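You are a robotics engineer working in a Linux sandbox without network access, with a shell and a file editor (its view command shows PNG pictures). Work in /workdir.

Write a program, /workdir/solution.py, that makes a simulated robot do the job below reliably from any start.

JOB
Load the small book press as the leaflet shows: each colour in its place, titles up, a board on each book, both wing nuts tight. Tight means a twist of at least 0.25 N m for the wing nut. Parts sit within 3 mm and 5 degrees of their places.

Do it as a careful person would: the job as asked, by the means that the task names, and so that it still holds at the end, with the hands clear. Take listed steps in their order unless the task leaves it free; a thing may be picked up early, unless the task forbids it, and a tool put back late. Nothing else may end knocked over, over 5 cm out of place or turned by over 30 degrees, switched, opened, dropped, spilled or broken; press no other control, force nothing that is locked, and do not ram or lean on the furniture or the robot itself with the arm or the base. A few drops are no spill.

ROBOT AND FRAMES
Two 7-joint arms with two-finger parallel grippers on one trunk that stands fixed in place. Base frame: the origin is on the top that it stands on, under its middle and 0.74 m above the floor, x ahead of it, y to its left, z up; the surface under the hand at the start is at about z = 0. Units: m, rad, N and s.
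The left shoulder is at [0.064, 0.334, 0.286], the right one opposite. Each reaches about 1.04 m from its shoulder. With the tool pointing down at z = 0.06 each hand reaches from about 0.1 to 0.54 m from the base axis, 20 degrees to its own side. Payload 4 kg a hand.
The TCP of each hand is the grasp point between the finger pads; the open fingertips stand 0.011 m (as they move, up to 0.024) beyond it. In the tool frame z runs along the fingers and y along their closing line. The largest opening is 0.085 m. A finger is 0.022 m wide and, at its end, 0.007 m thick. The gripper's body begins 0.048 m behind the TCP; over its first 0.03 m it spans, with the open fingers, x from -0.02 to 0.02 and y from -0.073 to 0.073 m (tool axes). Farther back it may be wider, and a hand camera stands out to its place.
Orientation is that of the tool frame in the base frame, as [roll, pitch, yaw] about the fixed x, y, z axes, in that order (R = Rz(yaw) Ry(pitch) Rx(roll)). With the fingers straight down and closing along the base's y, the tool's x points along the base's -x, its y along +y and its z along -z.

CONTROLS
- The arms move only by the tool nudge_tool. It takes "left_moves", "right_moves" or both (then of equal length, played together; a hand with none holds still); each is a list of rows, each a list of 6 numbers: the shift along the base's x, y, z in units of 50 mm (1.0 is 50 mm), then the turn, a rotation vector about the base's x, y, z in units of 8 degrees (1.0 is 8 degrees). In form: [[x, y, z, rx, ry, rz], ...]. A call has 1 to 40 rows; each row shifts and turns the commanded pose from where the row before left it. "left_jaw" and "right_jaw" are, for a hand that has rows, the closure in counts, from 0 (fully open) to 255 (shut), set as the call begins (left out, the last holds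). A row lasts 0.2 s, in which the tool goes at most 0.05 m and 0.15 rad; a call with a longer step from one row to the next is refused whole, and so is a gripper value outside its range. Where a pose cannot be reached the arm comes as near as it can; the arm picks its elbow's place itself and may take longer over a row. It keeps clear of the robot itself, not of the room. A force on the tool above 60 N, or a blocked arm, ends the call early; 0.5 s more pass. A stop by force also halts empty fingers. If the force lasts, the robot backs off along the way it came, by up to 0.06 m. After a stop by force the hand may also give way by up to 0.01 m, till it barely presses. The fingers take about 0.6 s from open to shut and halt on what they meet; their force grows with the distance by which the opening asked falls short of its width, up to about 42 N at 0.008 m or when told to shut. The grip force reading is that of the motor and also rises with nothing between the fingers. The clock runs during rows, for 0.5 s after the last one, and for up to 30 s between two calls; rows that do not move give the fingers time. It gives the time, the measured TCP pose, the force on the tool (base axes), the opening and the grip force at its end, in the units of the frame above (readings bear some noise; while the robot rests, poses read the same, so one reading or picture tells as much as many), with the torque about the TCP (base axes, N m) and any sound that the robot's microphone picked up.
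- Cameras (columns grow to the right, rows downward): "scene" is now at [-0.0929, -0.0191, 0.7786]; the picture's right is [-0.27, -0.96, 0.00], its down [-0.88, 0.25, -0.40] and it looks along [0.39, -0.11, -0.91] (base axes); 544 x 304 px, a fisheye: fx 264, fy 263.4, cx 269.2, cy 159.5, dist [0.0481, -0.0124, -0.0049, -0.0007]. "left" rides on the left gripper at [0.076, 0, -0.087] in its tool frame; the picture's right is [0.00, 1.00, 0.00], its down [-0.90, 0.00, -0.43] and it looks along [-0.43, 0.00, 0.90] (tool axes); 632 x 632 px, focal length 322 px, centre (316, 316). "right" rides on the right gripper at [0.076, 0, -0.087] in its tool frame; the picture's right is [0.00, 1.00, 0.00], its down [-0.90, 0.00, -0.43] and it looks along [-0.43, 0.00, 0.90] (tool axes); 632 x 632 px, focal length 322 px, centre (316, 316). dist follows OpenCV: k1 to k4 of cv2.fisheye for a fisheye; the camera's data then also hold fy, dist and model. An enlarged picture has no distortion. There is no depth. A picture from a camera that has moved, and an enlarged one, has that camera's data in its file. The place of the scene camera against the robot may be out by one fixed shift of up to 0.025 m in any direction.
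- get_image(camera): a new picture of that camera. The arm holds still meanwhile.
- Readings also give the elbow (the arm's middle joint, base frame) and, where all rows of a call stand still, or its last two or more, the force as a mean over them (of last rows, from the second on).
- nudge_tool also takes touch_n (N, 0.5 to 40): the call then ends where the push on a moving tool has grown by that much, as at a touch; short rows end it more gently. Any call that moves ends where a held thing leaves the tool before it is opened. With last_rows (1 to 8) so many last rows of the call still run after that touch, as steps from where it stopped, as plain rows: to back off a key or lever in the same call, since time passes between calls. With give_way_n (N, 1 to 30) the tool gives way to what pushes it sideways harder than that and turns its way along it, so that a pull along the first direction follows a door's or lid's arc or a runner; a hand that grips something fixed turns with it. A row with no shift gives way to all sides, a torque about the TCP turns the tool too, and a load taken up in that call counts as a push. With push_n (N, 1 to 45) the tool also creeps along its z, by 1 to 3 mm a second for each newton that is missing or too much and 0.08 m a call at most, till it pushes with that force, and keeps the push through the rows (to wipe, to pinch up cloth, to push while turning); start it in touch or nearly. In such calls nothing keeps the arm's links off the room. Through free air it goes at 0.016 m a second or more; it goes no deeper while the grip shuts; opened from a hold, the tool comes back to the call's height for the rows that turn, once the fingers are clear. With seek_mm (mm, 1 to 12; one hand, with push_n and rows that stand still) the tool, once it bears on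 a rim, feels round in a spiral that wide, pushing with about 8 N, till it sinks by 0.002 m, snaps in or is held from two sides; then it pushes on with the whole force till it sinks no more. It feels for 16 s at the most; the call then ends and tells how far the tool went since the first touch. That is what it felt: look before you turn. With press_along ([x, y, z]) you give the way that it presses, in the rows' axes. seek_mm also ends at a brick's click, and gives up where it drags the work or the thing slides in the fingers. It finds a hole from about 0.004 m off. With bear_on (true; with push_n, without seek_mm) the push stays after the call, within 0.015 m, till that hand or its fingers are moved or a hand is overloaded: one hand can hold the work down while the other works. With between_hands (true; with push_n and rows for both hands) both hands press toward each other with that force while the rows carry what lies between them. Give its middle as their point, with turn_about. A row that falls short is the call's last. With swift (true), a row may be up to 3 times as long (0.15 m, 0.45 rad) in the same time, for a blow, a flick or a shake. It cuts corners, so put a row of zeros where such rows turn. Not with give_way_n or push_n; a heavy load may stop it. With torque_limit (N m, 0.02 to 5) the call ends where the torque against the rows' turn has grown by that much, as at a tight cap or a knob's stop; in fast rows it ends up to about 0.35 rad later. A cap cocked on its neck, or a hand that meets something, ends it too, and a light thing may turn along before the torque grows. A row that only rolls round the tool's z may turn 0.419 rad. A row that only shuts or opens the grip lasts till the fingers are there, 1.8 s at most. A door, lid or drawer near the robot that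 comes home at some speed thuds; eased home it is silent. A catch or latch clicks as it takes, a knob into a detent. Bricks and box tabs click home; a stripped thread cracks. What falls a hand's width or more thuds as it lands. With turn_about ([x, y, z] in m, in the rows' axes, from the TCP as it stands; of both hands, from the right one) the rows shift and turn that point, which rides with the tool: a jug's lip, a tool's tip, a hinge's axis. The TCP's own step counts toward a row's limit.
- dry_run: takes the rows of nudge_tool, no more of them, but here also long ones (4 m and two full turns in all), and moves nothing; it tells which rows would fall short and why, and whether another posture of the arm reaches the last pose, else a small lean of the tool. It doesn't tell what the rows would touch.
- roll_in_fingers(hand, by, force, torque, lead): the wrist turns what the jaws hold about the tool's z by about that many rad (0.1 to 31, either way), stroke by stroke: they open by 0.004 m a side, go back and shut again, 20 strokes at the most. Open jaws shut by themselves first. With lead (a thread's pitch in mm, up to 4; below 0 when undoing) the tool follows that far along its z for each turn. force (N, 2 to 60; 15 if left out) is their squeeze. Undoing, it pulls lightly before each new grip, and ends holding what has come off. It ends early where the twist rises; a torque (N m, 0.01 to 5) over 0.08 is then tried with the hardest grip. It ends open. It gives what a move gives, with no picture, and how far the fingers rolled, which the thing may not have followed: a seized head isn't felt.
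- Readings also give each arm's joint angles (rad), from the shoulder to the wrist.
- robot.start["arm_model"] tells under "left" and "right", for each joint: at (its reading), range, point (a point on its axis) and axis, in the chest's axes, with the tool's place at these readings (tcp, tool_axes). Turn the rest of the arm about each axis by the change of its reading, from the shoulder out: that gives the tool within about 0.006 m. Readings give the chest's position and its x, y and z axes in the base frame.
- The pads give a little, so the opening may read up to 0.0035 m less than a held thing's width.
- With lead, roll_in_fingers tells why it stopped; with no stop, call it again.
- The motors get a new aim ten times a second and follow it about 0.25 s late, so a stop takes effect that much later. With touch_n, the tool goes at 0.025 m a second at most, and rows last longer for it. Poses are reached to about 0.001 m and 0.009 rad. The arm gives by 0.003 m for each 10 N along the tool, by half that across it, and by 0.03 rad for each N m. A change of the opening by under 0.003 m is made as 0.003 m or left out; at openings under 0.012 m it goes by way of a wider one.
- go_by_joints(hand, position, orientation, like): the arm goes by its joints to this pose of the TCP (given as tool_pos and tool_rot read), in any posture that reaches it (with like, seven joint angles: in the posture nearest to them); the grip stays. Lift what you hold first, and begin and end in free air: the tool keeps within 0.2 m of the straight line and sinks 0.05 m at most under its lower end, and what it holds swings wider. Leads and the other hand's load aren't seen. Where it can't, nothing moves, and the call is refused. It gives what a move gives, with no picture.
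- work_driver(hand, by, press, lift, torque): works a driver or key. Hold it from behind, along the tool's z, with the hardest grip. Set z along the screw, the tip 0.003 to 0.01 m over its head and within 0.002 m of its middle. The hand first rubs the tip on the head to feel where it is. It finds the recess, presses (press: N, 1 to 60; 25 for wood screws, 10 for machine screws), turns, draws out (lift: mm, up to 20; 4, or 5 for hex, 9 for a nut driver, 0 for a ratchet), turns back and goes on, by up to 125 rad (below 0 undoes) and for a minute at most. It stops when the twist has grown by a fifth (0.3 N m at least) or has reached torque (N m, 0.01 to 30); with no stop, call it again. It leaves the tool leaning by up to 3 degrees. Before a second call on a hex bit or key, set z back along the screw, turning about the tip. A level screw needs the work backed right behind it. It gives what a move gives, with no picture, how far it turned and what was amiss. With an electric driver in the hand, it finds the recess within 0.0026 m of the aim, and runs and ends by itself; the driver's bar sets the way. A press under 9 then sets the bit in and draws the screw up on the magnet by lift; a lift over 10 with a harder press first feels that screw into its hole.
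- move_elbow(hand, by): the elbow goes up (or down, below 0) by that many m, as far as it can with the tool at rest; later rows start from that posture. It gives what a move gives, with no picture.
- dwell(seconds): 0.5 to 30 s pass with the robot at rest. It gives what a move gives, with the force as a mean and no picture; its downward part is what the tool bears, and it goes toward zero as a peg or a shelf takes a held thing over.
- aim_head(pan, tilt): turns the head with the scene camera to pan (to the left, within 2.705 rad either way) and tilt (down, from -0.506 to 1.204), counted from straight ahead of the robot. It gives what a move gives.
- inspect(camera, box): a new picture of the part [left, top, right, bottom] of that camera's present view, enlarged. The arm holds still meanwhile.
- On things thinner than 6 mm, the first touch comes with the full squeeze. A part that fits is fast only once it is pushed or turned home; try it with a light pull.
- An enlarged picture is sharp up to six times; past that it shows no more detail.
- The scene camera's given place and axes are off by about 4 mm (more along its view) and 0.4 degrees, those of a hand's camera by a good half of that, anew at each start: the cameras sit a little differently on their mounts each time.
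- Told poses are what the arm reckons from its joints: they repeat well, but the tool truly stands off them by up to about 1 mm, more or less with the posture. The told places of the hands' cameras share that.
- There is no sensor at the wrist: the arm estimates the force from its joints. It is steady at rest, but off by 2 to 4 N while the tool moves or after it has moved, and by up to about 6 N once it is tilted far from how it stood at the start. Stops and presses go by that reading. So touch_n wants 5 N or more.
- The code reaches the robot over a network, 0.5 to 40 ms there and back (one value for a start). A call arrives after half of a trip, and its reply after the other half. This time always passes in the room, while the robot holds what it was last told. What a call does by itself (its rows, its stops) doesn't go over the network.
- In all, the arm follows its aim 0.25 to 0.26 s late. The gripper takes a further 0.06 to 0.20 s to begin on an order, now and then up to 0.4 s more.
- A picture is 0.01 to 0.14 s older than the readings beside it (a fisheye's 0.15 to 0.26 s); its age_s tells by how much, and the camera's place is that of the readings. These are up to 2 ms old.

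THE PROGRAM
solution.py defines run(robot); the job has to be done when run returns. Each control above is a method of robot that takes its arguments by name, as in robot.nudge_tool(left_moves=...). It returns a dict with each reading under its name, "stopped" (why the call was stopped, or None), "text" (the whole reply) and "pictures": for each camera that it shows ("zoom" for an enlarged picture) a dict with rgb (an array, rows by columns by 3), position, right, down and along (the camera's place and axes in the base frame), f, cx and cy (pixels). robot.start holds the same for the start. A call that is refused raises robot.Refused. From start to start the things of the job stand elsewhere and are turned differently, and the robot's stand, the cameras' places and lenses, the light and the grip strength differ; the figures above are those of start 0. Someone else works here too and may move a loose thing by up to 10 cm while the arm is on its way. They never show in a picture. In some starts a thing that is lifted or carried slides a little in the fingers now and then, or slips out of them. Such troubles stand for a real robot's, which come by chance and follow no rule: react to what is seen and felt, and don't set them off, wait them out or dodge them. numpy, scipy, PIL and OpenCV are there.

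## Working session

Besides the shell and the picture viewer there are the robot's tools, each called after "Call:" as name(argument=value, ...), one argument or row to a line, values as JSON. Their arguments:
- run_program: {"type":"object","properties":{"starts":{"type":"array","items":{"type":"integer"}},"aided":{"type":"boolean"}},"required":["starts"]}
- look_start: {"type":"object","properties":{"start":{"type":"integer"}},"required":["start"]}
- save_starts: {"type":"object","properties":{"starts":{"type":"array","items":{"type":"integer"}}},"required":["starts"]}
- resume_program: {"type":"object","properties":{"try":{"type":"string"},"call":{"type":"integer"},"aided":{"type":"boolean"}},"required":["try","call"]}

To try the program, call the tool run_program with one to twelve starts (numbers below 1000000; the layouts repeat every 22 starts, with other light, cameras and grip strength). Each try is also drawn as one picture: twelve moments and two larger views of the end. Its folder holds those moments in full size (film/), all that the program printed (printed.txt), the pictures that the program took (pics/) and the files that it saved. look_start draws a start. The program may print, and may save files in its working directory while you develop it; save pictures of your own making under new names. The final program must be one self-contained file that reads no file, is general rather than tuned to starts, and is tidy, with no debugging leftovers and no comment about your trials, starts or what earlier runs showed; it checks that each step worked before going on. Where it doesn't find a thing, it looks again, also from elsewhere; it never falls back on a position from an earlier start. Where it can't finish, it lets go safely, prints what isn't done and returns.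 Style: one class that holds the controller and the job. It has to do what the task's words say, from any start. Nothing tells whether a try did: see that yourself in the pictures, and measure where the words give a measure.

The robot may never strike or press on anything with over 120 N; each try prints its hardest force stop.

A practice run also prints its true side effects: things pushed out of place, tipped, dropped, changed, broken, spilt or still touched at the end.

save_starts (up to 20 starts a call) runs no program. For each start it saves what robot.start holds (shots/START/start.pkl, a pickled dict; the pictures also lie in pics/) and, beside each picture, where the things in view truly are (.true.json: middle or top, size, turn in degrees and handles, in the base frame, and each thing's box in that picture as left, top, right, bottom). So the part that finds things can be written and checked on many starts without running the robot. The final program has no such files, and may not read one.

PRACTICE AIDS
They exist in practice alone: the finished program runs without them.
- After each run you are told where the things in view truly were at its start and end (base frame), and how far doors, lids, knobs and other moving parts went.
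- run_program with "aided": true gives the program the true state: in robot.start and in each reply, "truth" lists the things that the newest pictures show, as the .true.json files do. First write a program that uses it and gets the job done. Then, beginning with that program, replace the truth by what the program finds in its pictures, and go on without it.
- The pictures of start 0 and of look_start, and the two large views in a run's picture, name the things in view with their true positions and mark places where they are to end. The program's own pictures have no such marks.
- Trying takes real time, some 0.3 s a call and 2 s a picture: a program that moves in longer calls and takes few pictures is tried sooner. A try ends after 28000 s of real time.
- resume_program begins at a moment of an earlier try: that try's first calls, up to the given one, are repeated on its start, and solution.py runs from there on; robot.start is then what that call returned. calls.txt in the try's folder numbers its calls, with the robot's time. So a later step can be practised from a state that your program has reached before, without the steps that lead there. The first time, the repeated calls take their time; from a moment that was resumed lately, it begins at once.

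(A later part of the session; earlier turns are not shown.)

```bash
cd /workdir && cat src/d_find.py
```

```text
# ---------------------------------------------------------------- the parts' shapes

def kind_of(name):
    return "book" if name in BOOKS else name


def size_of(name):
    return SIZE[kind_of(name)]


def box_of(pose, size):
    """The corners of a box that stands on a pose."""
    return carry(pose, np.vstack([corners(*size[:2] / 2, z) for z in (0, size[2])]))


def cloud(pose, size, pitch=4 * MM):
    """Points that fill a box which stands on a pose."""
    steps = [np.linspace(0, side, int(side / pitch) + 2) for side in size]
    return carry(pose, np.stack(np.meshgrid(*steps), -1).reshape(-1, 3) - [*size[:2] / 2, 0])


def gaps(pose, size, points):
    """How far points lie outside a box that stands on a pose; below 0 inside it."""
    return (np.abs(carry(inv(pose), points) - [0, 0, size[2] / 2]) - size / 2).max(1)


def middle_of(name, pose):
    return carry(pose, [0, 0, size_of(name)[2] / 2])


def floor_of(name, pose):
    """The height of a part's lowest point."""
    size = size_of(name)
    if name == "collar":
        points = np.vstack([arc(size[0] / 2, z)[:, :3] for z in (0, size[2])])
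    elif name == "nut":
        points = np.vstack([arc(HUB_RADIUS + 1 * MM, z)[:, :3] for z in (0, HUB_HEIGHT)] + wing_rims(2 * WING_HALF))
    else:
        points = box_of(np.eye(4), size)
    return carry(pose, points)[:, 2].min()


def turned(name, roll, pitch=0, yaw=0):
    """A turn of a part about its middle, given in degrees."""
    middle, turn = frame(z=size_of(name)[2] / 2), np.eye(4)
    turn[:3, :3] = Rotation.from_euler("xyz", [roll, pitch, yaw], degrees=True).as_matrix()
    return middle @ turn @ inv(middle)


def resting(name, roll, pitch):
    """A part's pose when it rests so turned on z = 0, with its middle over the origin."""
    pose = turned(name, roll, pitch)
    return raised(pose, -floor_of(name, pose))


def overlap(a, b):
    """Whether two parts that were seen would fill the same space."""
    size = size_of(a.name)
    core = cloud(a.pose @ frame(z=0.3 * size[2]), size * [0.7, 0.7, 0.4], 6 * MM)
    return gaps(b.pose, size_of(b.name), core).min() < 0


def places():
    """The parts in the order of loading, each with its place in the press's frame."""
    z = BASE[2]
    for layer in LAYERS:
        yield from ((name, frame(side * STACK_X, 0, z)) for name, side in zip(layer, (-1, 1)))
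        z += size_of(layer[0])[2]
    yield "beam", frame(z=z)
    z += SIZE["beam"][2]
    for name in ("collar", "nut"):
        yield from ((name, frame(side * POST_X, 0, z)) for side in (-1, 1))
        z += SIZE[name][2]


# ---------------------------------------------------------------- their edges, as an eye sees them

def slab_model(kind):
    size = SIZE[kind]
    half, middle = size / 2 - 0.12 * MM, np.array([0, 0, size[2] / 2])

    def model(eye):
        toward = eye - middle

        def shows(axis, sign):
            return (sign * toward[axis] - half[axis]) * np.delete(size, axis).min() > 0.5 * MM * np.linalg.norm(toward)

        strokes = []
        for (along, a, b), sign_a, sign_b in product(((0, 1, 2), (1, 0, 2), (2, 0, 1)), (-1, 1), (-1, 1)):
            if (shows(a, sign_a) or shows(b, sign_b)) and (along < 2 or abs(toward[2]) < np.hypot(*toward[:2])):
                ends = np.zeros((2, 3))
                ends[:, along], ends[:, a], ends[:, b] = (-1, 1), sign_a, sign_b
                strokes.append(stroke(*(middle + ends * half), pitch=3 * MM if kind == "beam" else 1.5 * MM))
        if kind == "beam":
            strokes += [arc(4.85 * MM, size[2] * (toward[2] > 0), x=x) for x in (-POST_X, POST_X)]
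        return join(strokes)
    return model


def cover_model(eye):
    """A book's front cover with its printed border."""
    z = SIZE["book"][2]
    return join(outline(corners(20.15 * MM, 30.65 * MM, z, x=1.45 * MM), LINE, 1 * MM)
                + outline(corners(25.85 * MM, 35.8 * MM, z - 0.2 * MM), STEP, 2.5 * MM))


def flanks(radius, low, high, eye, x=0.0):
    toward = np.arctan2(eye[1], eye[0] - x)
    aside = radius * np.array([-np.sin(toward), np.cos(toward), 0])
    return [stroke([x, 0, low] + k * aside, [x, 0, high] + k * aside, pitch=2 * MM) for k in (-1, 1)]


def drum_strokes(radius, bore, height, eye):
    near, far = (height, 0) if eye[2] > height / 2 else (0, height)
    toward = np.arctan2(eye[1], eye[0])
    strokes = [arc(radius, near), arc(bore, near, n=32), arc(radius, far, start=toward - 1, span=2, n=18)]
    return strokes + flanks(radius, 0, height, eye) * int(abs(eye[2]) < np.hypot(*eye[:2]))


def collar_model(eye):
    return join(drum_strokes(SIZE["collar"][0] / 2, 4.5 * MM, SIZE["collar"][2], eye))


def wing_rims(half=WING_HALF):
    return [np.c_[side * WING[:, 0], np.full(len(WING), face * half), WING[:, 1]]
            for side in (-1, 1) for face in (-1, 1)]


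def nut_model(eye):
    hub = join(drum_strokes(HUB_RADIUS, 4.3 * MM, HUB_HEIGHT, eye))
    hub = hub[(np.abs(hub[:, 1]) > 3.5 * MM) | (np.abs(hub[:, 0]) < 7 * MM) | (hub[:, 2] < 3 * MM)]
    wings = join([stroke(a, b, pitch=1.2 * MM) for rim in wing_rims() for a, b in zip(rim, rim[1:])
                  if a[1] * (eye[1] - a[1]) > 0 or np.cross(b - a, [0, a[0], 0]) @ (eye - a) > 0])
    wings[:, 7] += hub[:, 7].max() + 1
    boxes = [([x - 5 * MM, -2 * MM, 10 * MM], [x + 5 * MM, 2 * MM, 22 * MM]) for x in (-16 * MM, 16 * MM)]
    return unhidden(np.vstack([hub, wings]), eye, boxes)


def post_strokes(eye, x, low):
    """A post's two flanks from the height low up, and its tip."""
    toward = np.arctan2(eye[1], eye[0] - x)
    strokes = [arc(TIP_RADIUS, POST_TOP, x=x, n=24),
               arc(POST_RADIUS, POST_TOP - 2 * MM, x=x, start=toward + 1.3, span=2 * np.pi - 2.6, n=20)]
    if np.hypot(eye[1], eye[0] - x) > 3 * POST_RADIUS:
        strokes += flanks(POST_RADIUS - 0.1 * MM, low, POST_TOP - 3 * MM, eye, x)
    return strokes


def rounded_strokes(size, eye, rounding, y=0.0, z=0.0):
    """The silhouette of a box with rounded edges: for each side its top edge, or its foot if that shows."""
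    half = size[:2] / 2 - 0.4 * rounding
    top = outline(corners(*half, z + size[2] - 0.4 * rounding, y=y), pitch=2.5 * MM)
    foot = outline(corners(*half, z + 0.4 * rounding, y=y), pitch=2.5 * MM)
    facing = np.array([y - eye[1], eye[0], eye[1] - y, -eye[0]]) - half[[1, 0, 1, 0]]
    shown = facing * size[2] / max(eye[2] - z, 0.01) > 0.5 * MM
    return [low if shows else high for high, low, shows in zip(top, foot, shown)]


def patch_strokes(x):
    return outline(corners(*PATCH / 2, BASE[2] + 0.2 * MM, x=x), LIGHT)


def fence_box():
    return ([-FENCE[0] / 2, FENCE_Y - FENCE[1] / 2, BASE[2]],
            [FENCE[0] / 2, FENCE_Y + FENCE[1] / 2, BASE[2] + FENCE[2]])


def patches_model(eye):
    return unhidden(join(patch_strokes(-STACK_X) + patch_strokes(STACK_X)), eye, [fence_box()])


def press_model(loaded):
    """The press's edges that show beside the parts loaded into it."""
    boxes = [(box.min(0), box.max(0)) for box in (box_of(place, size_of(name)) for name, place in loaded)]

    def model(eye):
        strokes = rounded_strokes(BASE, eye, 1.5 * MM) + rounded_strokes(FENCE, eye, 0.8 * MM, FENCE_Y, BASE[2])
        for side in (-1, 1):
            strokes += post_strokes(eye, side * POST_X, BASE[2] + 10 * MM)
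            if not any(low[0] < side * STACK_X < high[0] for low, high in boxes):
                strokes += patch_strokes(side * STACK_X)
        return unhidden(join(strokes), eye, boxes + [fence_box()])
    return model


def unhidden(rows, eye, boxes):
    """The rows of a model that none of the boxes hides from the eye."""
    ray = eye - rows[:, :3]
    ray[np.abs(ray) < 1e-9] = 1e-9
    keep = np.ones(len(rows), bool)
    for low, high in boxes:
        a, b = (np.add(low, 0.5 * MM) - rows[:, :3]) / ray, (np.add(high, -0.5 * MM) - rows[:, :3]) / ray
        keep &= np.maximum(np.minimum(a, b).max(1), 0) >= np.maximum(a, b).min(1)
    return rows[keep]


MODELS = {"book": slab_model("book"), "board": slab_model("board"), "beam": slab_model("beam"),
          "collar": collar_model, "nut": nut_model}


# ---------------------------------------------------------------- searching a picture

def grid(xs, ys, z):
    return np.array([[x, y, z] for x in xs for y in ys])


def colour_points(name):
    """Points of a part at which its colour shows."""
    x, y, z = size_of(name)
    if name == "collar":
        return arc(8.5 * MM, z / 2, n=8)[:, :3]
    if name == "nut":
        wings = grid(np.array([-20, -17, -14, 14, 17, 20]) * MM, [0], 18 * MM)
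        return np.vstack([arc(7.5 * MM, 8 * MM, n=6)[:, :3], wings])
    return grid(np.linspace(-0.3, 0.3, 4) * x, np.linspace(-0.32, 0.32, 5) * y, z / 2)


def part_stencil(name, rest=(0, 0)):
    """What a search for a part looks for: its edges and colours, the poses to try, and how finely."""
    step, grain = {"beam": (3, 2), "collar": (15, 1), "nut": (12, 1.2)}.get(name, (6, 2))
    span = 360 if any(rest) else 1 if name == "collar" else 180
    return SimpleNamespace(model=MODELS[kind_of(name)], colours={name: colour_points(name)}, size=size_of(name),
                           poses=[frame(yaw=yaw * DEG) @ resting(name, *rest) for yaw in range(0, span, step)],
                           grain=grain * MM, flat=not any(rest))


def press_stencil(empty):
    top = BASE[2] + FENCE[2]
    edges = outline(corners(*BASE[:2] / 2, BASE[2]), pitch=20 * MM)
    edges += outline(corners(*FENCE[:2] / 2, top, y=FENCE_Y), pitch=15 * MM)[::2]
    edges += [edge[::8] for x in (-STACK_X, STACK_X) for edge in patch_strokes(x) if empty]
    colours = {"base": grid(np.array([-110, -85, 85, 110]) * MM, np.array([-45, -25, 25]) * MM, BASE[2]),
               "fence": grid(np.linspace(-60, 60, 7) * MM, [FENCE_Y], top)}
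    return SimpleNamespace(model=lambda eye: np.vstack(edges), colours=colours, size=BASE,
                           poses=[frame(yaw=yaw * DEG) for yaw in range(0, 360, 3)], grain=2.5 * MM, flat=True)


def tint(view, rgb):
    tone = np.log(rgb + 6.0)
    return np.stack([tone[..., 0] - tone[..., 1], tone[..., 2] - tone[..., 1]], -1) - view.cast


def likeness(tints, name):
    """From 0 to 1, how well tints match a named colour."""
    a, b, least, most = TINTS[name]
    own = np.array([a, b], np.float32)
    nearest = np.clip(tints @ own / (own @ own), least, most)[..., None] * own
    spread = 0.1 + 0.12 * np.linalg.norm(nearest, axis=-1)
    return 1 / (1 + (np.linalg.norm(tints - nearest, axis=-1) / spread) ** 4)


def colours_at(view, pose, points):
    """The picture's colours at points of a pose's frame, and which of them are in sight."""
    points = carry(inv(view.camera) @ pose, points)
    uv = pixels(view, points)
    return sample(view.image, uv.reshape(-1, uv.shape[-2], 2)).reshape(points.shape), in_sight(view, uv)


def search(view, stencil, floor, middle, half, most):
    """Likely poses of a thing that rests at the height floor within half of middle, with their scores."""
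    grain = stencil.grain
    pad = int(np.linalg.norm(stencil.size) / 2 / grain) + 4
    nx, ny = (2 * (np.asarray(half) / grain).astype(int) + 1) * np.ones(2, int)
    xs, ys = (middle[k] + (np.arange(n + 2 * pad) - pad - n // 2) * grain for k, n in enumerate((nx, ny)))
    eye = (view.camera[:3, 3] - [*middle[:2], floor]) * ([0, 0, 1] if stencil.flat else 1)
    soft = SimpleNamespace(**vars(view))
    soft.image = cv2.GaussianBlur(view.image, (0, 0), max(0.4 * grain * view.f / eye[2], 0.3))
    sheet = np.dstack([*np.meshgrid(xs, ys), np.zeros((len(ys), len(xs)))])

    @lru_cache(None)
    def plan(layer):
        return colours_at(soft, frame(z=floor + layer * grain), sheet)

    @lru_cache(None)
    def contrasts(layer):
        rgb, seen = plan(layer)
        tone = cv2.GaussianBlur(np.log(rgb + 15.0), (0, 0), 0.8)
        gx, gy = (cv2.Sobel(tone, cv2.CV_32F, *d, scale=1 / 8) for d in ((1, 0), (0, 1)))
        xx, xy, yy = (gx * gx).mean(-1), (gx * gy).mean(-1), (gy * gy).mean(-1)
        power = [np.sqrt(np.abs(yy * np.cos(a) ** 2 - xy * np.sin(2 * a) + xx * np.sin(a) ** 2))
                 for a in np.arange(8, dtype=np.float32) * np.pi / 8]
        seen = cv2.erode(seen.astype(np.uint8), np.ones((5, 5), np.uint8)) > 0
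        return [np.where(seen, np.maximum(power[k] - 0.7 * power[k - 4], 0) / (power[k] + 0.03), 0.15)
                for k in range(8)]

    @lru_cache(None)
    def matches(layer, colour):
        rgb, seen = plan(layer)
        return np.where(seen, likeness(tint(view, rgb), colour), 0.3)

    def mean_of(chart, points):
        total = np.zeros((ny, nx), np.float32)
        for k, (i, j, layer) in enumerate(np.rint(points / grain).astype(int) + [pad, pad, 0]):
            total += chart(k, layer)[j:j + ny, i:i + nx]
        return total / len(points)

    best, best_pose = np.zeros((ny, nx), np.float32), np.zeros((ny, nx), int)
    for number, pose in enumerate(stencil.poses):
        rows = stencil.model(carry(inv(pose), eye))
        rows = rows[::len(rows) // 100 + 1]
        along = rows[:, 3:6] @ pose[:3, :3].T
        along = along - along[:, 2:] * eye / eye[2]
        bins = np.rint(np.arctan2(along[:, 1], along[:, 0]) * 8 / np.pi).astype(int) % 8
        score = mean_of(lambda k, layer: contrasts(layer)[bins[k]], carry(pose, rows[:, :3]))
        for colour, points in stencil.colours.items():
            score *= 0.15 + 0.85 * mean_of(lambda k, layer: matches(layer, colour), carry(pose, points))
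        best_pose[score > best] = number
        best = np.maximum(best, score)
    found = []
    while len(found) < most and best.max() > 0.12:
        j, i = np.unravel_index(np.argmax(best), best.shape)
        found.append((float(best[j, i]), frame(xs[i + pad], ys[j + pad], floor) @ stencil.poses[best_pose[j, i]]))
        cv2.circle(best, (int(i), int(j)), int(min(stencil.size[:2]) * 0.7 / grain), 0, -1)
    return found


def relief(views, middle, half):
    """Points on the edges of whatever stands within half of middle. An edge lies at the height at
    which the pictures, laid on a level plane, agree best."""
    steps = np.arange(-half, half, 0.6 * MM)
    sheet = grid(middle[0] + steps, middle[1] + steps, 0).reshape(len(steps), -1, 3)
    best, heights, crisp = np.zeros((3, len(steps), len(steps)))
    for z in np.arange(0, 0.1, 2.5 * MM):
        tones = []
        for rgb, seen in (colours_at(view, frame(z=z), sheet) for view in views):
            fine, coarse = (cv2.GaussianBlur(np.log(rgb + 20), (0, 0), blur) for blur in (1, 3))
            tones.append((fine - coarse) * seen[..., None])
        common = np.mean(tones, 0)
        shared, total = (cv2.GaussianBlur(each.mean(-1), (0, 0), 3)
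                         for each in (common ** 2, np.mean(np.square(tones), 0)))
        agreement, slope = shared / (total + 0.008 ** 2), np.square(np.gradient(common, axis=(0, 1))).sum((0, 3))
        better = agreement > best
        best[better], heights[better], crisp[better] = agreement[better], z, (slope > cv2.blur(slope, (15, 15)))[better]
    return np.dstack([sheet[..., :2], heights])[(best > 0.8) & (crisp > 0)]


# ---------------------------------------------------------------- measuring a part

def facing(view, pose):
    """The cosine of the angle at which a camera sees a part's upper face."""
    eye = carry(inv(pose), view.camera[:3, 3])
    return eye[2] / np.linalg.norm(eye)


def lettering(views, pose):
    """How much fine print shows where a book's title belongs; NaN if no picture shows that band."""
    xs, ys = np.r_[-14:14:0.4] * MM, np.r_[6:20:0.4] * MM
    amounts = [np.nan]
    for view in views:
        rgb, seen = colours_at(view, pose, grid(xs, ys, SIZE["book"][2]).reshape(len(xs), len(ys), 3))
        if seen.all(1).mean() > 0.5 and facing(view, pose) > 0.3:
            tone = (40 * np.log(cv2.GaussianBlur(rgb, (0, 0), 0.7) + 20)).astype(np.uint8)
            strokes = cv2.absdiff(tone, cv2.medianBlur(tone, 11)).max(-1) / 40
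            amounts.append(np.median(strokes[seen.all(1), 5:-5].max(1)))
    return np.fmax.reduce(amounts)


def right_way_round(views, pose):
    """A book's pose, turned so that its title is where the pictures show it, and whether they do.
    The back cover is plain; what has print at both ends of a face is no book."""
    poses = [pose @ turned("book", roll, 0, yaw) for roll in (0, 180) for yaw in (0, 180)]
    amounts = np.array([lettering(views, each) for each in poses])
    best = int(np.argmax(np.nan_to_num(amounts)))
    if amounts[best] > PRINTED:
        if amounts[best ^ 1] > max(PRINTED, amounts[best] / 2.5):
            return None, False
        return poses[best], True
    return poses[2 * int(amounts[:2].max() <= PRINTED)], False


def colour_match(view, name, pose):
    """From 0 to 1, how well a part in this pose has its own colour, and a slab another one around it."""
    rgb, seen = colours_at(view, pose, colour_points(name))
    if seen.sum() < 3:
        return 0.0
    typical = np.median(rgb[seen], 0)
    own = float(likeness(tint(view, typical), name))
    if kind_of(name) not in SLABS:
        return own
    if own < 0.8 * max(likeness(tint(view, typical), other) for other in BOOKS + ("board",)):
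        return 0.0
    around = box_of(inv(view.camera) @ pose @ frame(z=-3 * MM), size_of(name) + 6 * MM)
    rim = cv2.convexHull(pixels(view, around).astype(np.float32))[:, 0]
    rgb = sample(view.image, np.linspace(rim, np.roll(rim, -1, 0), 12))
    return own * min(1, 2 * np.mean(np.abs(np.log((rgb + 10) / (typical + 10))).max(-1) > 0.15))


def overshoot(view, pose):
    """The share of a board's rim that has another colour than the rest, so that it is no part of it."""
    half, middle = SIZE["board"] / 2, middle_of("board", np.eye(4))
    edges = MODELS["board"](carry(inv(pose), view.camera[:3, 3]))[:, :3] - middle
    rim = np.vstack([np.clip(edges, inset - half, half - inset) + middle for inset in (1 * MM, 2 * MM)])
    rgb, seen = colours_at(view, pose, rim)
    tints = tint(view, rgb[seen])
    return np.mean(np.clip(np.linalg.norm(tints - np.median(tints, 0), axis=1) / 0.1 - 1, 0, 1)) if seen.any() else 1.0


def best_fit(views, name, starts, freedom, reach):
    """Fits a part from one start after another, since an edge beside the right one can catch a fit.
    The first start is the likeliest, so its fit stands unless another one is clearly better."""
    fits = []
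    for start in starts:
        found = fit(views, start, cover_model if name in BOOKS else MODELS[name], freedom, reach)
        if name == "board":
            found.strength -= 1.5 * np.mean([overshoot(view, found.pose) for view in views])
        fits.append(found)
        if found.strength > FULL:
            break
    return max(fits, key=lambda each: each.strength + 0.07 * (each is fits[0]))


def shifts_of(pose, steps=(1, 3)):
    """A pose, and those that lie up to so many steps of a few millimetres beside it."""
    xs, ys = (sorted(range(n, -n - 1, -1), key=abs) for n in steps)
    return [pose @ frame(x * 4.5 * MM, y * 3 * MM) for x, y in product(xs, ys)]


def slips_of(held, width):
    """A held part's pose in the tool's frame, and those that it may have slid or swung to, the nearest first."""
    pivot = frame(z=fingertip(width) - 3 * MM)
    steps = sorted(product((0, -1, 1), (0, 1), range(-7, 8)), key=np.linalg.norm)
    return [pivot @ screw([3 * MM * x, 0, 3 * MM * z], [0, 0.04 * swing, 0]) @ inv(pivot) @ held
            for x, z, swing in steps]


def measure(views, name, pose, freedom, reach=4 * MM):
    """A part's pose from its edges, starting from a near one, with how sure it is from 0 to 1."""
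    freedom = np.array(freedom) * [1, 1, 1, 1, 1, 1e-4 if name == "collar" else 1]
    part = fit(views, pose, MODELS[kind_of(name)], freedom, reach)
    if name in BOOKS:
        pose, titled = right_way_round(views, part.pose)
        if pose is None:
            part.support = 0.0
        elif titled and min(facing(view, pose) for view in views) > 0.35:
            part = best_fit(views, name, shifts_of(pose), freedom, 2 * MM)
        else:
            part.pose = pose
    part.name = name
    part.merit = part.support * max(colour_match(view, name, part.pose) for view in views)
    return part


def measure_lying(view, name, pose, freedom, reach, least):
    """Measures a loose part, in doubt from a little higher and lower too: one picture tells the height least well."""
    parts = []
    for rise in (0, 2 * MM, -2 * MM):
        parts.append(measure([view], name, raised(pose, rise), freedom, reach))
        if parts[-1].support >= least:
            break
    return max(parts, key=lambda part: part.support)


def nut_by_colour(views, near):
    """The pose, turned anyhow and close to a given one, in which a nut covers the brass in the pictures best."""
    rims = wing_rims()
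    pieces = [np.vstack([arc(HUB_RADIUS, z, n=16)[:, :3] for z in (0, HUB_HEIGHT)]), np.vstack(rims[:2]), np.vstack(rims[2:])]
    middle, charts = middle_of("nut", near), []
    for view in views:
        brass = (likeness(tint(view, view.image), "nut") - 0.4) * view.clear
        shrink = np.linalg.norm(view.camera[:3, 3] - middle) / view.f / (0.7 * MM)
        small = SimpleNamespace(f=view.f * shrink, centre=(view.centre + 0.5) * shrink - 0.5)
        charts.append((small, inv(view.camera), cv2.resize(brass, None, fx=shrink, fy=shrink, interpolation=cv2.INTER_AREA)))

    def pose_of(change):
        return frame(*middle + change[:3]) @ screw([0, 0, 0], change[3:]) @ frame(z=-SIZE["nut"][2] / 2)

    def misfit(change):
        pose, total = pose_of(change), 0.0
        for small, to_camera, brass in charts:
            covered = np.zeros(brass.shape, np.uint8)
            for piece in pieces:
                uv = pixels(small, carry(to_camera @ pose, piece))
                cv2.fillConvexPoly(covered, cv2.convexHull((uv * 16).astype(np.int32)), 1, shift=4)
            total -= brass[covered > 0].sum()
        return total

    bounds = [(-15 * MM, 15 * MM)] * 3 + [(-np.pi, np.pi)] * 3
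    return [pose_of(differential_evolution(misfit, bounds, maxiter=80, tol=0.003, seed=seed, polish=False).x) for seed in range(3)]


def nut_on_post(view, seat):
    """The pose of a nut on the post of a seat, if there is one. Its height follows from where the
    post's tip shows in its bore."""
    guesses = [pose @ frame(yaw=yaw * DEG) for rise in (0, 4 * MM) for yaw in (-10, 0, 10)
               for _, pose in search(view, part_stencil("nut"), seat[2, 3] + rise, seat[:2, 3], 6 * MM, 1)]
    nuts = [measure([view], "nut", pose, [0.002, 0.002, 0.003, 0.002, 0.002, 0.2], 2 * MM) for pose in guesses]
    nut = max(nuts, key=lambda nut: nut.merit, default=None)
    if nut is None or nut.merit < 0.8 * SURE:
        return None
    hub, top = carry(nut.pose, [0, 0, HUB_HEIGHT]), seat[2, 3] + POST_TOP - NUT_SEAT
    ray = (view.camera[:3, 3] - hub) / (view.camera[2, 3] - hub[2])
    tips = [fit([view], frame(*(hub + ray * rise)[:2], top), lambda eye: join([arc(TIP_RADIUS, 0)]),
                [0.001, 0.001] + [1e-6] * 4, 0.7 * MM) for rise in np.arange(-4, 4.1, 0.5) * MM]
    tip = max(tips, key=lambda tip: tip.support)
    if tip.support > 0.7:
        hub = hub + ray * ((tip.pose[:2, 3] - hub[:2]) @ ray[:2]) / (ray[:2] @ ray[:2])
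    return frame(*hub[:2], hub[2] - HUB_HEIGHT, yaw_of(nut.pose))
```

```bash
cd /workdir && sed -n 1,450p src/e_job.py
```

```text
# ---------------------------------------------------------------- the job

class Failed(Exception):
    """A step that did not work; the text says what was wrong."""


def errand_of(hand, name, opening=0.0, width=0.0):
    """What a hand is in the middle of; origin is where it took the part that it holds."""
    return SimpleNamespace(hand=hand, name=name, opening=opening, width=width, origin=None)


def camera_of(picture):
    pose = frame(*picture["position"])
    axes = np.array([picture["right"], picture["down"], picture["along"]])
    pose[:3, :3] = Rotation.from_matrix(axes.T).as_matrix()
    return pose


def in_units(rows):
    """Rows given in m and rad, as the robot takes them."""
    return (np.array(rows) / np.repeat([0.05, 8 * DEG], 3)).tolist()


def without(items, item):
    return [each for each in items if each is not item]


def other_than(hand):
    return next(each for each in HANDS if each != hand)


class PressLoader:
    """Drives both arms and their cameras through the leaflet's steps."""

    def __init__(self, robot):
        self.robot, self.state = robot, robot.start
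        self.lens = robot.start["pictures"]
        self.aim = {hand: self.tool(hand) for hand in HANDS}  # the commanded poses
        self.mount = {hand: inv(self.tool(hand)) @ camera_of(self.lens[hand]) for hand in HANDS}
        self.mend = {hand: np.eye(4) for hand in HANDS}  # how each camera truly sits on its mount
        self.cast = {hand: np.zeros(2, np.float32) for hand in HANDS}
        self.press = {}  # its pose as each arm reckons it
        self.area = None  # the corners of the rectangle in which the press and the parts were found
        self.spots = []  # where a part may be put down, and the room there: the first places and the trays' middles
        self.loose = []  # the parts that have been seen lying about
        self.last_hunt = np.zeros(2)  # where a lost part was last looked for
        self.missed = []  # those that a close look did not bear out
        self.blocked = []  # the grips at which a finger met something
        self.clutter = np.zeros((0, 3))  # points of other things that have been seen to stand near the trays
        self.todo, self.loaded = list(places()), []
        self.tries = Counter()
        self.errand = None  # what a hand is in the middle of
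        self.tight = False  # both nuts have been felt to be so
        self.square = False  # the boards under the beam have been seen in their places
        self.ended = False

    # ------------------------------------------------------------ readings and moves

    def tool(self, hand):
        pose = frame(*self.state[f"{hand}_tool_pos"])
        pose[:3, :3] = Rotation.from_euler("xyz", self.state[f"{hand}_tool_rot"]).as_matrix()
        return pose

    def width(self, hand):
        return self.state[f"{hand}_grip_width"]

    def holds(self, hand, width):
        return width - 4.5 * MM < self.width(hand) < width + 2 * MM

    def roll(self, hand):
        """The wrist's roll, counted on past half a turn."""
        joint = -HANDS[hand] * self.state[f"{hand}_joint angles"][6]
        return joint + wrap(wrist_roll(hand, self.tool(hand)) - joint)

    def winding(self, hand):
        """How far the shoulder has turned away from where the arm points, as it does bit by bit."""
        return abs(HANDS[hand] * self.state[f"{hand}_joint angles"][0] + bearing(hand, self.tool(hand)))

    def torque(self, hand, rolls=()):
        """The torque about the upright: the present reading, or the mean of those after small rolls."""
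        readings = []
        for roll in rolls:
            self.nudge(hand, [[0, 0, 0, 0, 0, roll]])
            readings.append(self.torque(hand))
        return np.mean(readings) if readings else self.state[f"{hand}_wrist_torque"][2]

    def nudge(self, hand, rows, opening=None, **options):
        """Plays rows given in m and rad; tells whether they ran to their end."""
        if opening is not None:
            options[f"{hand}_jaw"] = int(np.clip(round((1 - opening / OPEN) * 255), 0, 255))
        for first in range(0, len(rows), 40):
            batch = np.array(rows[first:first + 40], float)
            self.state = self.robot.nudge_tool(**{f"{hand}_moves": in_units(batch)}, **options)
            if self.state["stopped"]:
                self.aim[hand] = self.tool(hand)
                return False
            for row in batch:
                aim = self.aim[hand]
                self.aim[hand] = screw(aim[:3, 3] + row[:3], row[3:]) @ screw([0, 0, 0], rotvec(aim))
        return True

    def rows_to(self, hand, goals, stride, swing=0.12):
        """Rows along straight lines through the goals; the wrist turns the way that its range allows."""
        rows, start = [], self.aim[hand]
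        heading = self.roll(hand) + bearing(hand, start)
        for goal in goals:
            turn = wrist_roll(hand, goal) + bearing(hand, goal) - heading
            first, last = lean_and_yaw(start), lean_and_yaw(goal)
            last[2] = first[2] + turn + wrap(last[2] - first[2] - turn)
            shift = goal[:3, 3] - start[:3, 3]
            n = int(max(np.linalg.norm(shift) / stride, np.linalg.norm(last - first) / swing)) + 1
            poses = [screw([0, 0, 0], [x, y, 0]) @ frame(yaw=yaw) for x, y, yaw in np.linspace(first, last, n + 1)]
            rows += [np.r_[shift / n, rotvec(b @ inv(a))] for a, b in zip(poses, poses[1:])] + [np.zeros(6)]
            start, heading = goal, heading + turn
        return rows

    def move(self, hand, *goals, opening=None, stride=0.03):
        """Moves through free air."""
        self.nudge(hand, self.rows_to(hand, goals, stride), opening)
        self.aim[hand] = self.tool(hand)
        error = inv(goals[-1]) @ self.tool(hand)
        if self.state["stopped"] or np.linalg.norm(error[:3, 3]) > 6 * MM or angle_of(error) > 0.06:
            raise Failed(f"the {hand} hand did not get to its aim ({self.state['stopped'] or 'out of reach'})")

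    def lower(self, hand, goal, stride=1 * MM, force=7):
        """Goes down to the goal or to a touch; tells how far above the goal it ended."""
        self.nudge(hand, self.rows_to(hand, [goal], stride), touch_n=force)
        return self.tool(hand)[2, 3] - goal[2, 3]

    def descend(self, hand, goal):
        """Goes over the goal and feels its way down to it."""
        self.move(hand, raised(goal, self.aim[hand][2, 3] - goal[2, 3]))
        if self.lower(hand, goal, 5 * MM, 10) > 3 * MM or self.state["stopped"]:
            raise Failed(f"the {hand} hand was stopped on its way down")

    def travel(self, hand, goal, opening=None):
        """Goes straight up, over everything, and straight down to the goal."""
        up, over = overhead(self.aim[hand]), overhead(goal)
        self.move(hand, up, over, opening=opening)
        if over[2, 3] > goal[2, 3] + 1 * MM:
            self.descend(hand, goal)

    def reaches(self, hand, *goals):
        """Whether the arm could travel to the goals, one after the other."""
        stops = [overhead(self.aim[hand])] + [pose for goal in goals for pose in (overhead(goal), goal, overhead(goal))]
        rows = [row for row in self.rows_to(hand, stops, 0.25, 0.8) if row.any()]
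        try:
            reply = self.robot.dry_run(**{f"{hand}_moves": in_units(rows)})
        except self.robot.Refused:
            return False
        return not any("fall short" in key for key in reply)

    def settle(self, hand, goal, points, within):
        """Corrects the pose until points of the tool's frame are within a distance of their aims."""
        for _ in range(5):
            if np.linalg.norm((carry(self.tool(hand), points) - carry(goal, points))[:, :2], axis=1).max() < within:
                return
            self.aim[hand] = self.tool(hand)
            self.move(hand, goal)

    def spin(self, hand, angle, step, **options):
        """Rolls the tool about its own axis, clockwise as seen from above."""
        n = int(np.ceil(abs(angle) / step))
        row = np.r_[np.zeros(3), self.aim[hand][:3, 2] * angle / n]
        return self.nudge(hand, [row] * n + [np.zeros(6)], **options)

    def jaws(self, hand, opening):
        self.nudge(hand, np.zeros((3, 6)), opening)

    def release(self, hand, opening):
        """Opens the fingers and draws the hand straight up."""
        self.jaws(hand, opening)
        self.move(hand, raised(self.aim[hand], min(LOOK_HEIGHT, max(0, 0.2 - self.aim[hand][2, 3]))), stride=0.02)

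    def berth(self, hand):
        """Where a hand waits: on its own side of the press, over its tray."""
        return frame(0.35, self.press[hand][1, 3] + 0.33 * HANDS[hand], 0.25) @ DOWN

    def park(self, hand):
        """Takes a hand to its berth and unwinds the arm there."""
        goal = self.berth(hand)
        if np.linalg.norm(self.tool(hand) - goal) > 0.05:
            self.travel(hand, goal, OPEN)
        if self.winding(hand) > 0.4:
            heading = HANDS[hand] * bearing(hand, goal)
            with suppress(self.robot.Refused):
                self.state = self.robot.go_by_joints(
                    hand=hand, position=goal[:3, 3].tolist(), orientation=[np.pi, 0, 0],
                    like=[-heading, 0.1, 0, 1.95, 0, 1.1, heading])
                self.aim[hand] = self.tool(hand)

    def make_room(self, hand):
        """Readies a hand for work: the other one is out of the way, and its own arm not wound up."""
        self.park(other_than(hand))
        if self.winding(hand) > 1:
            self.park(hand)

    # ------------------------------------------------------------ seeing

    def look(self, hand, points=None):
        """A picture from a hand's camera, enlarged to show the points if there are any."""
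        if points is None:
            picture = self.robot.get_image(camera=hand)["pictures"][hand]
        else:
            lens, side = self.lens[hand], len(self.lens[hand]["rgb"])
            seen = carry(inv(self.tool(hand) @ self.mount[hand] @ self.mend[hand]), points)
            uv = np.clip([lens["cx"], lens["cy"]] + lens["f"] * seen[:, :2] / np.maximum(seen[:, 2:], 0.01), 0, side)
            half = int(np.clip(np.ptp(uv, axis=0).max() / 2 + 12, side / 12 + 1, side / 2))
            u, v = np.clip((uv.min(0) + uv.max(0)) / 2, half, side - half).astype(int).tolist()
            picture = self.robot.inspect(camera=hand, box=[u - half, v - half, u + half, v + half])["pictures"]["zoom"]
        view = SimpleNamespace(image=picture["rgb"].astype(np.float32), camera=camera_of(picture) @ self.mend[hand],
                               f=picture["f"], centre=np.array([picture["cx"], picture["cy"]]) - 0.5,
                               clear=np.ones(picture["rgb"].shape[:2], bool), blurred={}, cast=self.cast[hand])
        for box in hand_corners(round(self.width(hand), 3))[:-2]:
            hide(view, carry(self.tool(hand), box))
        return view

    def look_at(self, hand, name, pose):
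        return self.look(hand, box_of(pose, size_of(name) + [0.02, 0.02, 0]))

    def orbit(self, hand, point, points, rolls=(-2.1, 0, 2.1), aside=0.096):
        """Pictures of the points from several sides, with the camera so far aside from over a point."""
        self.make_room(hand)
        views = []
        for roll in rolls:
            over = pointing_down(hand, [*point[:2], CARRY_HEIGHT], roll)
            self.travel(hand, pointing_down(hand, carry(over, [aside - self.mount[hand][0, 3], 0, 0]), roll), OPEN)
            views.append(self.look(hand, points))
        return views

    def fit_press(self, views, pose, reach=4 * MM):
        return fit(views, pose, press_model(self.loaded), [0.008, 0.008, 0.0007, 0.002, 0.002, 0.06], reach)

    def see_press(self, hand, views):
        """The press's pose as the pictures show it."""
        found = self.fit_press(views, self.press[hand])
        if found.support < SURE:
            raise Failed("the press is not where it was")
        if apart(found.pose @ frame(POST_X), self.press[hand] @ frame(POST_X)) > 1.5 * MM:
            change = level(found.pose) @ inv(self.press[hand])
            self.press = {each: change @ self.press[each] for each in HANDS}
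        return found.pose

    def find_press(self):
        """Looks over the table from several places until the press shows."""
        for hand, y in (("left", 0.05), ("right", -0.15), ("left", 0.3), ("right", -0.4)):
            other = other_than(hand)
            self.travel(other, frame(0.33, np.clip(y + 0.45 * HANDS[other], -0.55, 0.55), 0.31) @ DOWN, OPEN)
            self.travel(hand, frame(0.33, y, 0.31) @ DOWN, OPEN)
            view = self.look(hand)
            for score, pose in search(view, press_stencil(not self.loaded), 0.0, [0.35, y], [0.2, 0.3], 3):
                found = self.fit_press([view], pose, 6 * MM)
                if score > (0.15 if self.loaded else 0.35) and found.support > 0.6:
                    self.press = {each: frame(*found.pose[:2, 3], 0, yaw_of(found.pose)) for each in HANDS}
                    return
        raise Failed("the press is nowhere to be seen")

    def calibrate(self, hand):
        """Finds how the camera sits on the hand, and its colour cast, from the press's paper patches."""
        press = self.press[hand]
        patches = np.vstack([corners(*PATCH * 0.6, BASE[2], x=side * STACK_X) for side in (-1, 1)])
        views = self.orbit(hand, press[:2, 3], carry(press, patches), (-2.1, -0.7, 0.7, 2.1))
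        found = fit(views, press, patches_model, [0.01, 0.01, 0.001, 0.002, 0.002, 0.1], 6 * MM,
                    mount_freedom=[0.002] * 3 + [0.003] * 3)
        if found.support < 0.6:
            raise Failed("the press is not where it was seen")
        self.mend[hand] = self.mend[hand] @ found.mend
        self.press[hand] = level(found.pose)
        paper = grid(np.array([-55, -42, -30, 30, 42, 55]) * MM, np.array([-25, -10, 5]) * MM, BASE[2])
        tints = np.vstack([tint(view, colours_at(view, found.pose, paper)[0]) for view in views])
        self.cast[hand] = (self.cast[hand] + np.median(tints, 0) - PAPER_TINT).astype(np.float32)

    # ------------------------------------------------------------ keeping track of the loose parts

    def missing(self, name):
        return sum(each == name for each, _ in self.todo) - sum(part.name == name for part in self.loose)

    def beyond(self, points):
        """How far points lie outside the area of the work."""
        return np.abs(np.clip(points[..., :2], *self.area) - points[..., :2]).max(-1)

    def believable(self, part):
        """Whether a part could lie there: near the work, not in the press's load, and not where one
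        has been looked for in vain before."""
        middle, press = middle_of(part.name, part.pose), self.press["left"]
        load = [SimpleNamespace(name=name, pose=press @ place) for name, place in self.loaded]
        return ((self.area is None or self.beyond(middle) < 0.12)
                and gaps(press, BASE, middle[None])[0] > 0 and not any(overlap(part, each) for each in load)
                and sum(each.name == part.name and overlap(part, each) for each in self.missed) < 2)

    def wanted(self, part, besides=()):
        """Whether a sighting could be one of the parts that are still unaccounted for."""
        return (self.missing(part.name) > sum(each.name == part.name for each in besides) and self.believable(part)
                and not any(overlap(part, each) for each in [*self.loose, *besides]))

    def survey(self, names):
        """Looks over both trays, and then closely at whatever may be a missing part."""
        guesses = []
        for hand in HANDS:
            self.park(hand)
        for hand in HANDS:
            view = self.look(hand)
            guesses += [SimpleNamespace(name=name, pose=pose, score=score, hand=hand) for name in names
                        for score, pose in search(view, part_stencil(name), TRAY_FLOOR, [0.35, view.camera[1, 3]],
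                                                  [0.16, 0.25], 10 if name == "board" else 5)]
        parts = []
        for guess in sorted(guesses, key=lambda guess: -guess.score):
            if self.wanted(guess, [part for part in parts if part.merit > CERTAIN]):
                view = self.look_at(guess.hand, guess.name, guess.pose)
                freedom = [0.005, 0.005, 0.002, 0.01, 0.01, 0.15]
                parts.append(measure_lying(view, guess.name, guess.pose, freedom, 3 * MM, CERTAIN))
        for part in sorted(parts, key=lambda part: -part.merit):
            if part.merit > SURE and part.support > 0.6 and self.wanted(part):
                self.loose.append(part)

    def hunt(self, name, point):
        """Looks from several sides for a part that may lie, lean or stand anyhow near a point."""
        point, half = np.clip(point[:2], *self.area), 0.12 if name == "beam" else 0.11
        self.last_hunt = point
        hand = self.hands_for(point)[0]
        views = self.orbit(hand, point, corners(half + 0.03, half + 0.03, 0.02, *point))
        tops = [box_of(pose, size)[:, 2].max() for pose, size in self.solids(hand, posts=False)
                if gaps(pose, size, np.r_[point, pose[2, 3]][None])[0] < half]
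        floors = [TRAY_FLOOR] + list(np.unique(np.round(np.array(tops) / 0.008)) * 0.008)
        ways = [(rest, TRAY_FLOOR) for rest in RESTS[kind_of(name)][1:]] + [((0, 0), floor) for floor in floors]
        guesses = [guess for (rest, floor), view in product(ways, views)
                   for guess in search(view, part_stencil(name, rest), floor, point, half, 6 if name == "board" else 2)]
        parts = []
        for _, pose in sorted(guesses, key=lambda guess: -guess[0]):
            guess = SimpleNamespace(name=name, pose=pose)
            if len(parts) < 60 and not any(part.merit > 0.7 and overlap(guess, part) for part in parts):
                parts.append(measure(views, name, pose, [0.01, 0.01, 0.01, 0.25, 0.25, 0.25], 7 * MM))
        checked = [part for part in self.loose if part.name == name]
        for part in sorted(parts, key=lambda part: -part.merit):
            if (part.merit > SURE and self.missing(name) > 0 and self.believable(part)
                    and not any(overlap(part, each) for each in checked)):
                checked.append(part)
                self.check_sighting(hand, name, part.pose)

    def check_sighting(self, hand, name, pose):
        """Looks closely at what may be a lost part. If it is one, it outranks older sightings in its place."""
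        views = self.orbit(hand, np.clip(pose[:2, 3], *self.area), box_of(pose, size_of(name) + 0.01), (1, -1))
        part = max((measure(views, name, pose @ turned(name, *turn), [0.005, 0.005, 0.005, 0.1, 0.1, 0.1], 3 * MM)
                    for turn in product((0, -9, 9), repeat=2)), key=lambda each: each.support)
        if part.support > CERTAIN and part.merit > SURE:
            self.loose = [each for each in self.loose if not overlap(part, each)] + [part]
            if self.beyond(box_of(part.pose, size_of(name))).max() > TRAY_MARGIN:
                self.see_clutter(hand, part)

    def see_clutter(self, hand, part):
        """Notes what stands around a part that has strayed from its tray, so that the hand keeps off it."""
        middle, half = middle_of(part.name, part.pose)[:2], min(size_of(part.name).max() / 2 + 0.05, 0.13)
        views = self.orbit(hand, np.clip(middle, *self.area), corners(half, half, 0.02, *middle), aside=0.03)
        points = relief(views, middle, half)
        points = points[(points[:, 2] > TRAY_RIM) & (self.beyond(points) > TRAY_MARGIN)]
        for pose, size in self.solids(hand):
            points = points[gaps(pose, size, points) > 3 * MM]
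        columns = np.linspace(points * [1, 1, 0], points, 12).reshape(-1, 3)
        self.clutter = np.unique(np.round(np.vstack([self.clutter, columns]) / (1.5 * MM)), axis=0) * 1.5 * MM

    def locate(self, name):
        """The loose parts of a name, the highest first; they are looked for if none is known."""
        if not any(part.name == name for part in self.loose):
            self.survey([name])
        low, high = self.area
        points = low + np.array(list(product(np.linspace(0, 1, 3), np.linspace(0, 1, 6)))) * (high - low)
        for point in sorted(points, key=lambda point: np.linalg.norm(point - self.last_hunt)):
            if not any(part.name == name for part in self.loose):
                self.hunt(name, point)
        parts = [part for part in self.loose if part.name == name]
        if not parts:
            self.missed = []
            raise Failed(f"the {name} is nowhere to be seen")
        return sorted(parts, key=lambda part: -round(middle_of(name, part.pose)[2] / 0.006))

    # ------------------------------------------------------------ choosing a grip

    def hands_for(self, point):
        return sorted(HANDS, key=lambda hand: HANDS[hand] * (self.press[hand][1, 3] - point[1]))

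    def solids(self, hand, but=None, posts=True):
        """The press, its load and the loose parts, as boxes with their poses."""
        press = self.press[hand]
        solids = [(press, BASE), (press @ frame(0, FENCE_Y, BASE[2]), FENCE)]
        solids += [(press @ frame(side * POST_X), np.array([7 * MM, 7 * MM, POST_TOP])) for side in (-1, 1) if posts]
        solids += [(press @ place, size_of(name)) for name, place in self.loaded]
        return solids + [(part.pose, size_of(part.name)) for part in without(self.loose, but)]

    def obstacles(self, hand, but=None):
        return np.vstack([cloud(pose, size) for pose, size in self.solids(hand, but)] + [self.clutter])

    def covered(self, name, pose):
        """Whether a loose part lies on a part in this pose."""
        size = size_of(name)
        return any(middle_of(each.name, each.pose)[2] > middle_of(name, pose)[2] + 4 * MM
                   and gaps(raised(pose, 6 * MM), size, cloud(each.pose, size_of(each.name))).min() < -1 * MM
                   for each in self.loose)

    def effort(self, hand, tool):
        """What a pose costs the arm, and for reaching out to the other hand or to where other things may stand."""
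        cost, axis = strain(hand, tool), carry(tool, [[0, 0, 0], [0, 0, -WRIST_BACK]])
        if cost >= NO_WAY or min(HANDS[hand] * (axis[:, 1] - self.berth(other_than(hand))[1, 3])) < HAND_ROOM:
            return 2 * NO_WAY
        points = carry(tool, hand_corners(OPEN)).reshape(-1, 3)
        excess = (self.beyond(points) - np.minimum(0.07 + 0.7 * points[:, 2], 0.17)).max()
        return cost + strain(hand, overhead(tool)) + max(0, excess) / 0.015

    def plan(self, hand, part, goals, exact):
        """Chooses a grip on a part and one of the goals for it, which come with their costs."""
        if self.covered(part.name, part.pose):
            return None
        points = self.obstacles(hand, part)
        goals = [goal for goal in goals if exact or gaps(goal[0], size_of(part.name), points).min() > 4 * MM]
        options = []
        for grip in grips(kind_of(part.name)):
            take = part.pose @ grip.pose
            cost = grip.awkward + self.effort(hand, take) if grip.exact or not exact else NO_WAY
            if cost < NO_WAY and not any(apart(take, each) < 0.045 and abs(take[:3, 1] @ each[:3, 1]) > 0.9
                                         for each in self.blocked):
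                cost += crowding(take, grip.width, floor_of(part.name, part.pose), points)
                options += [(cost + extra + self.effort(hand, goal @ grip.pose), grip, goal)
                            for goal, extra in goals if cost < NO_WAY]
        queue = [(cost, number, False) for number, (cost, _, _) in enumerate(options) if cost < NO_WAY]
        heapq.heapify(queue)
        refusals = 0
        while queue and queue[0][0] < NO_WAY and refusals < 12:
            cost, number, complete = heapq.heappop(queue)
            _, grip, goal = options[number]
            if not complete:
                cost += crowding(goal @ grip.pose, grip.width, floor_of(part.name, goal), points)
                heapq.heappush(queue, (cost, number, True))
                continue
            self.make_room(hand)
            if self.reaches(hand, part.pose @ grip.pose, goal @ grip.pose):
                return SimpleNamespace(hand=hand, part=part, grip=grip, goal=goal)
            refusals += 1
        return None

    # ------------------------------------------------------------ taking a part

    def confirm(self, hand, part, least):
        """Measures a part from close by, and forgets it if it is not there."""
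        view = self.look_at(hand, part.name, part.pose)
        found = measure_lying(view, part.name, part.pose, [0.005, 0.005, 0.001, 0.007, 0.007, 0.1], 4 * MM, least)
        if found.support < least:
            self.loose, self.missed = without(self.loose, part), self.missed + [part]
            raise Failed(f"the {part.name} is not where it was seen")
        change = inv(part.pose) @ found.pose
```

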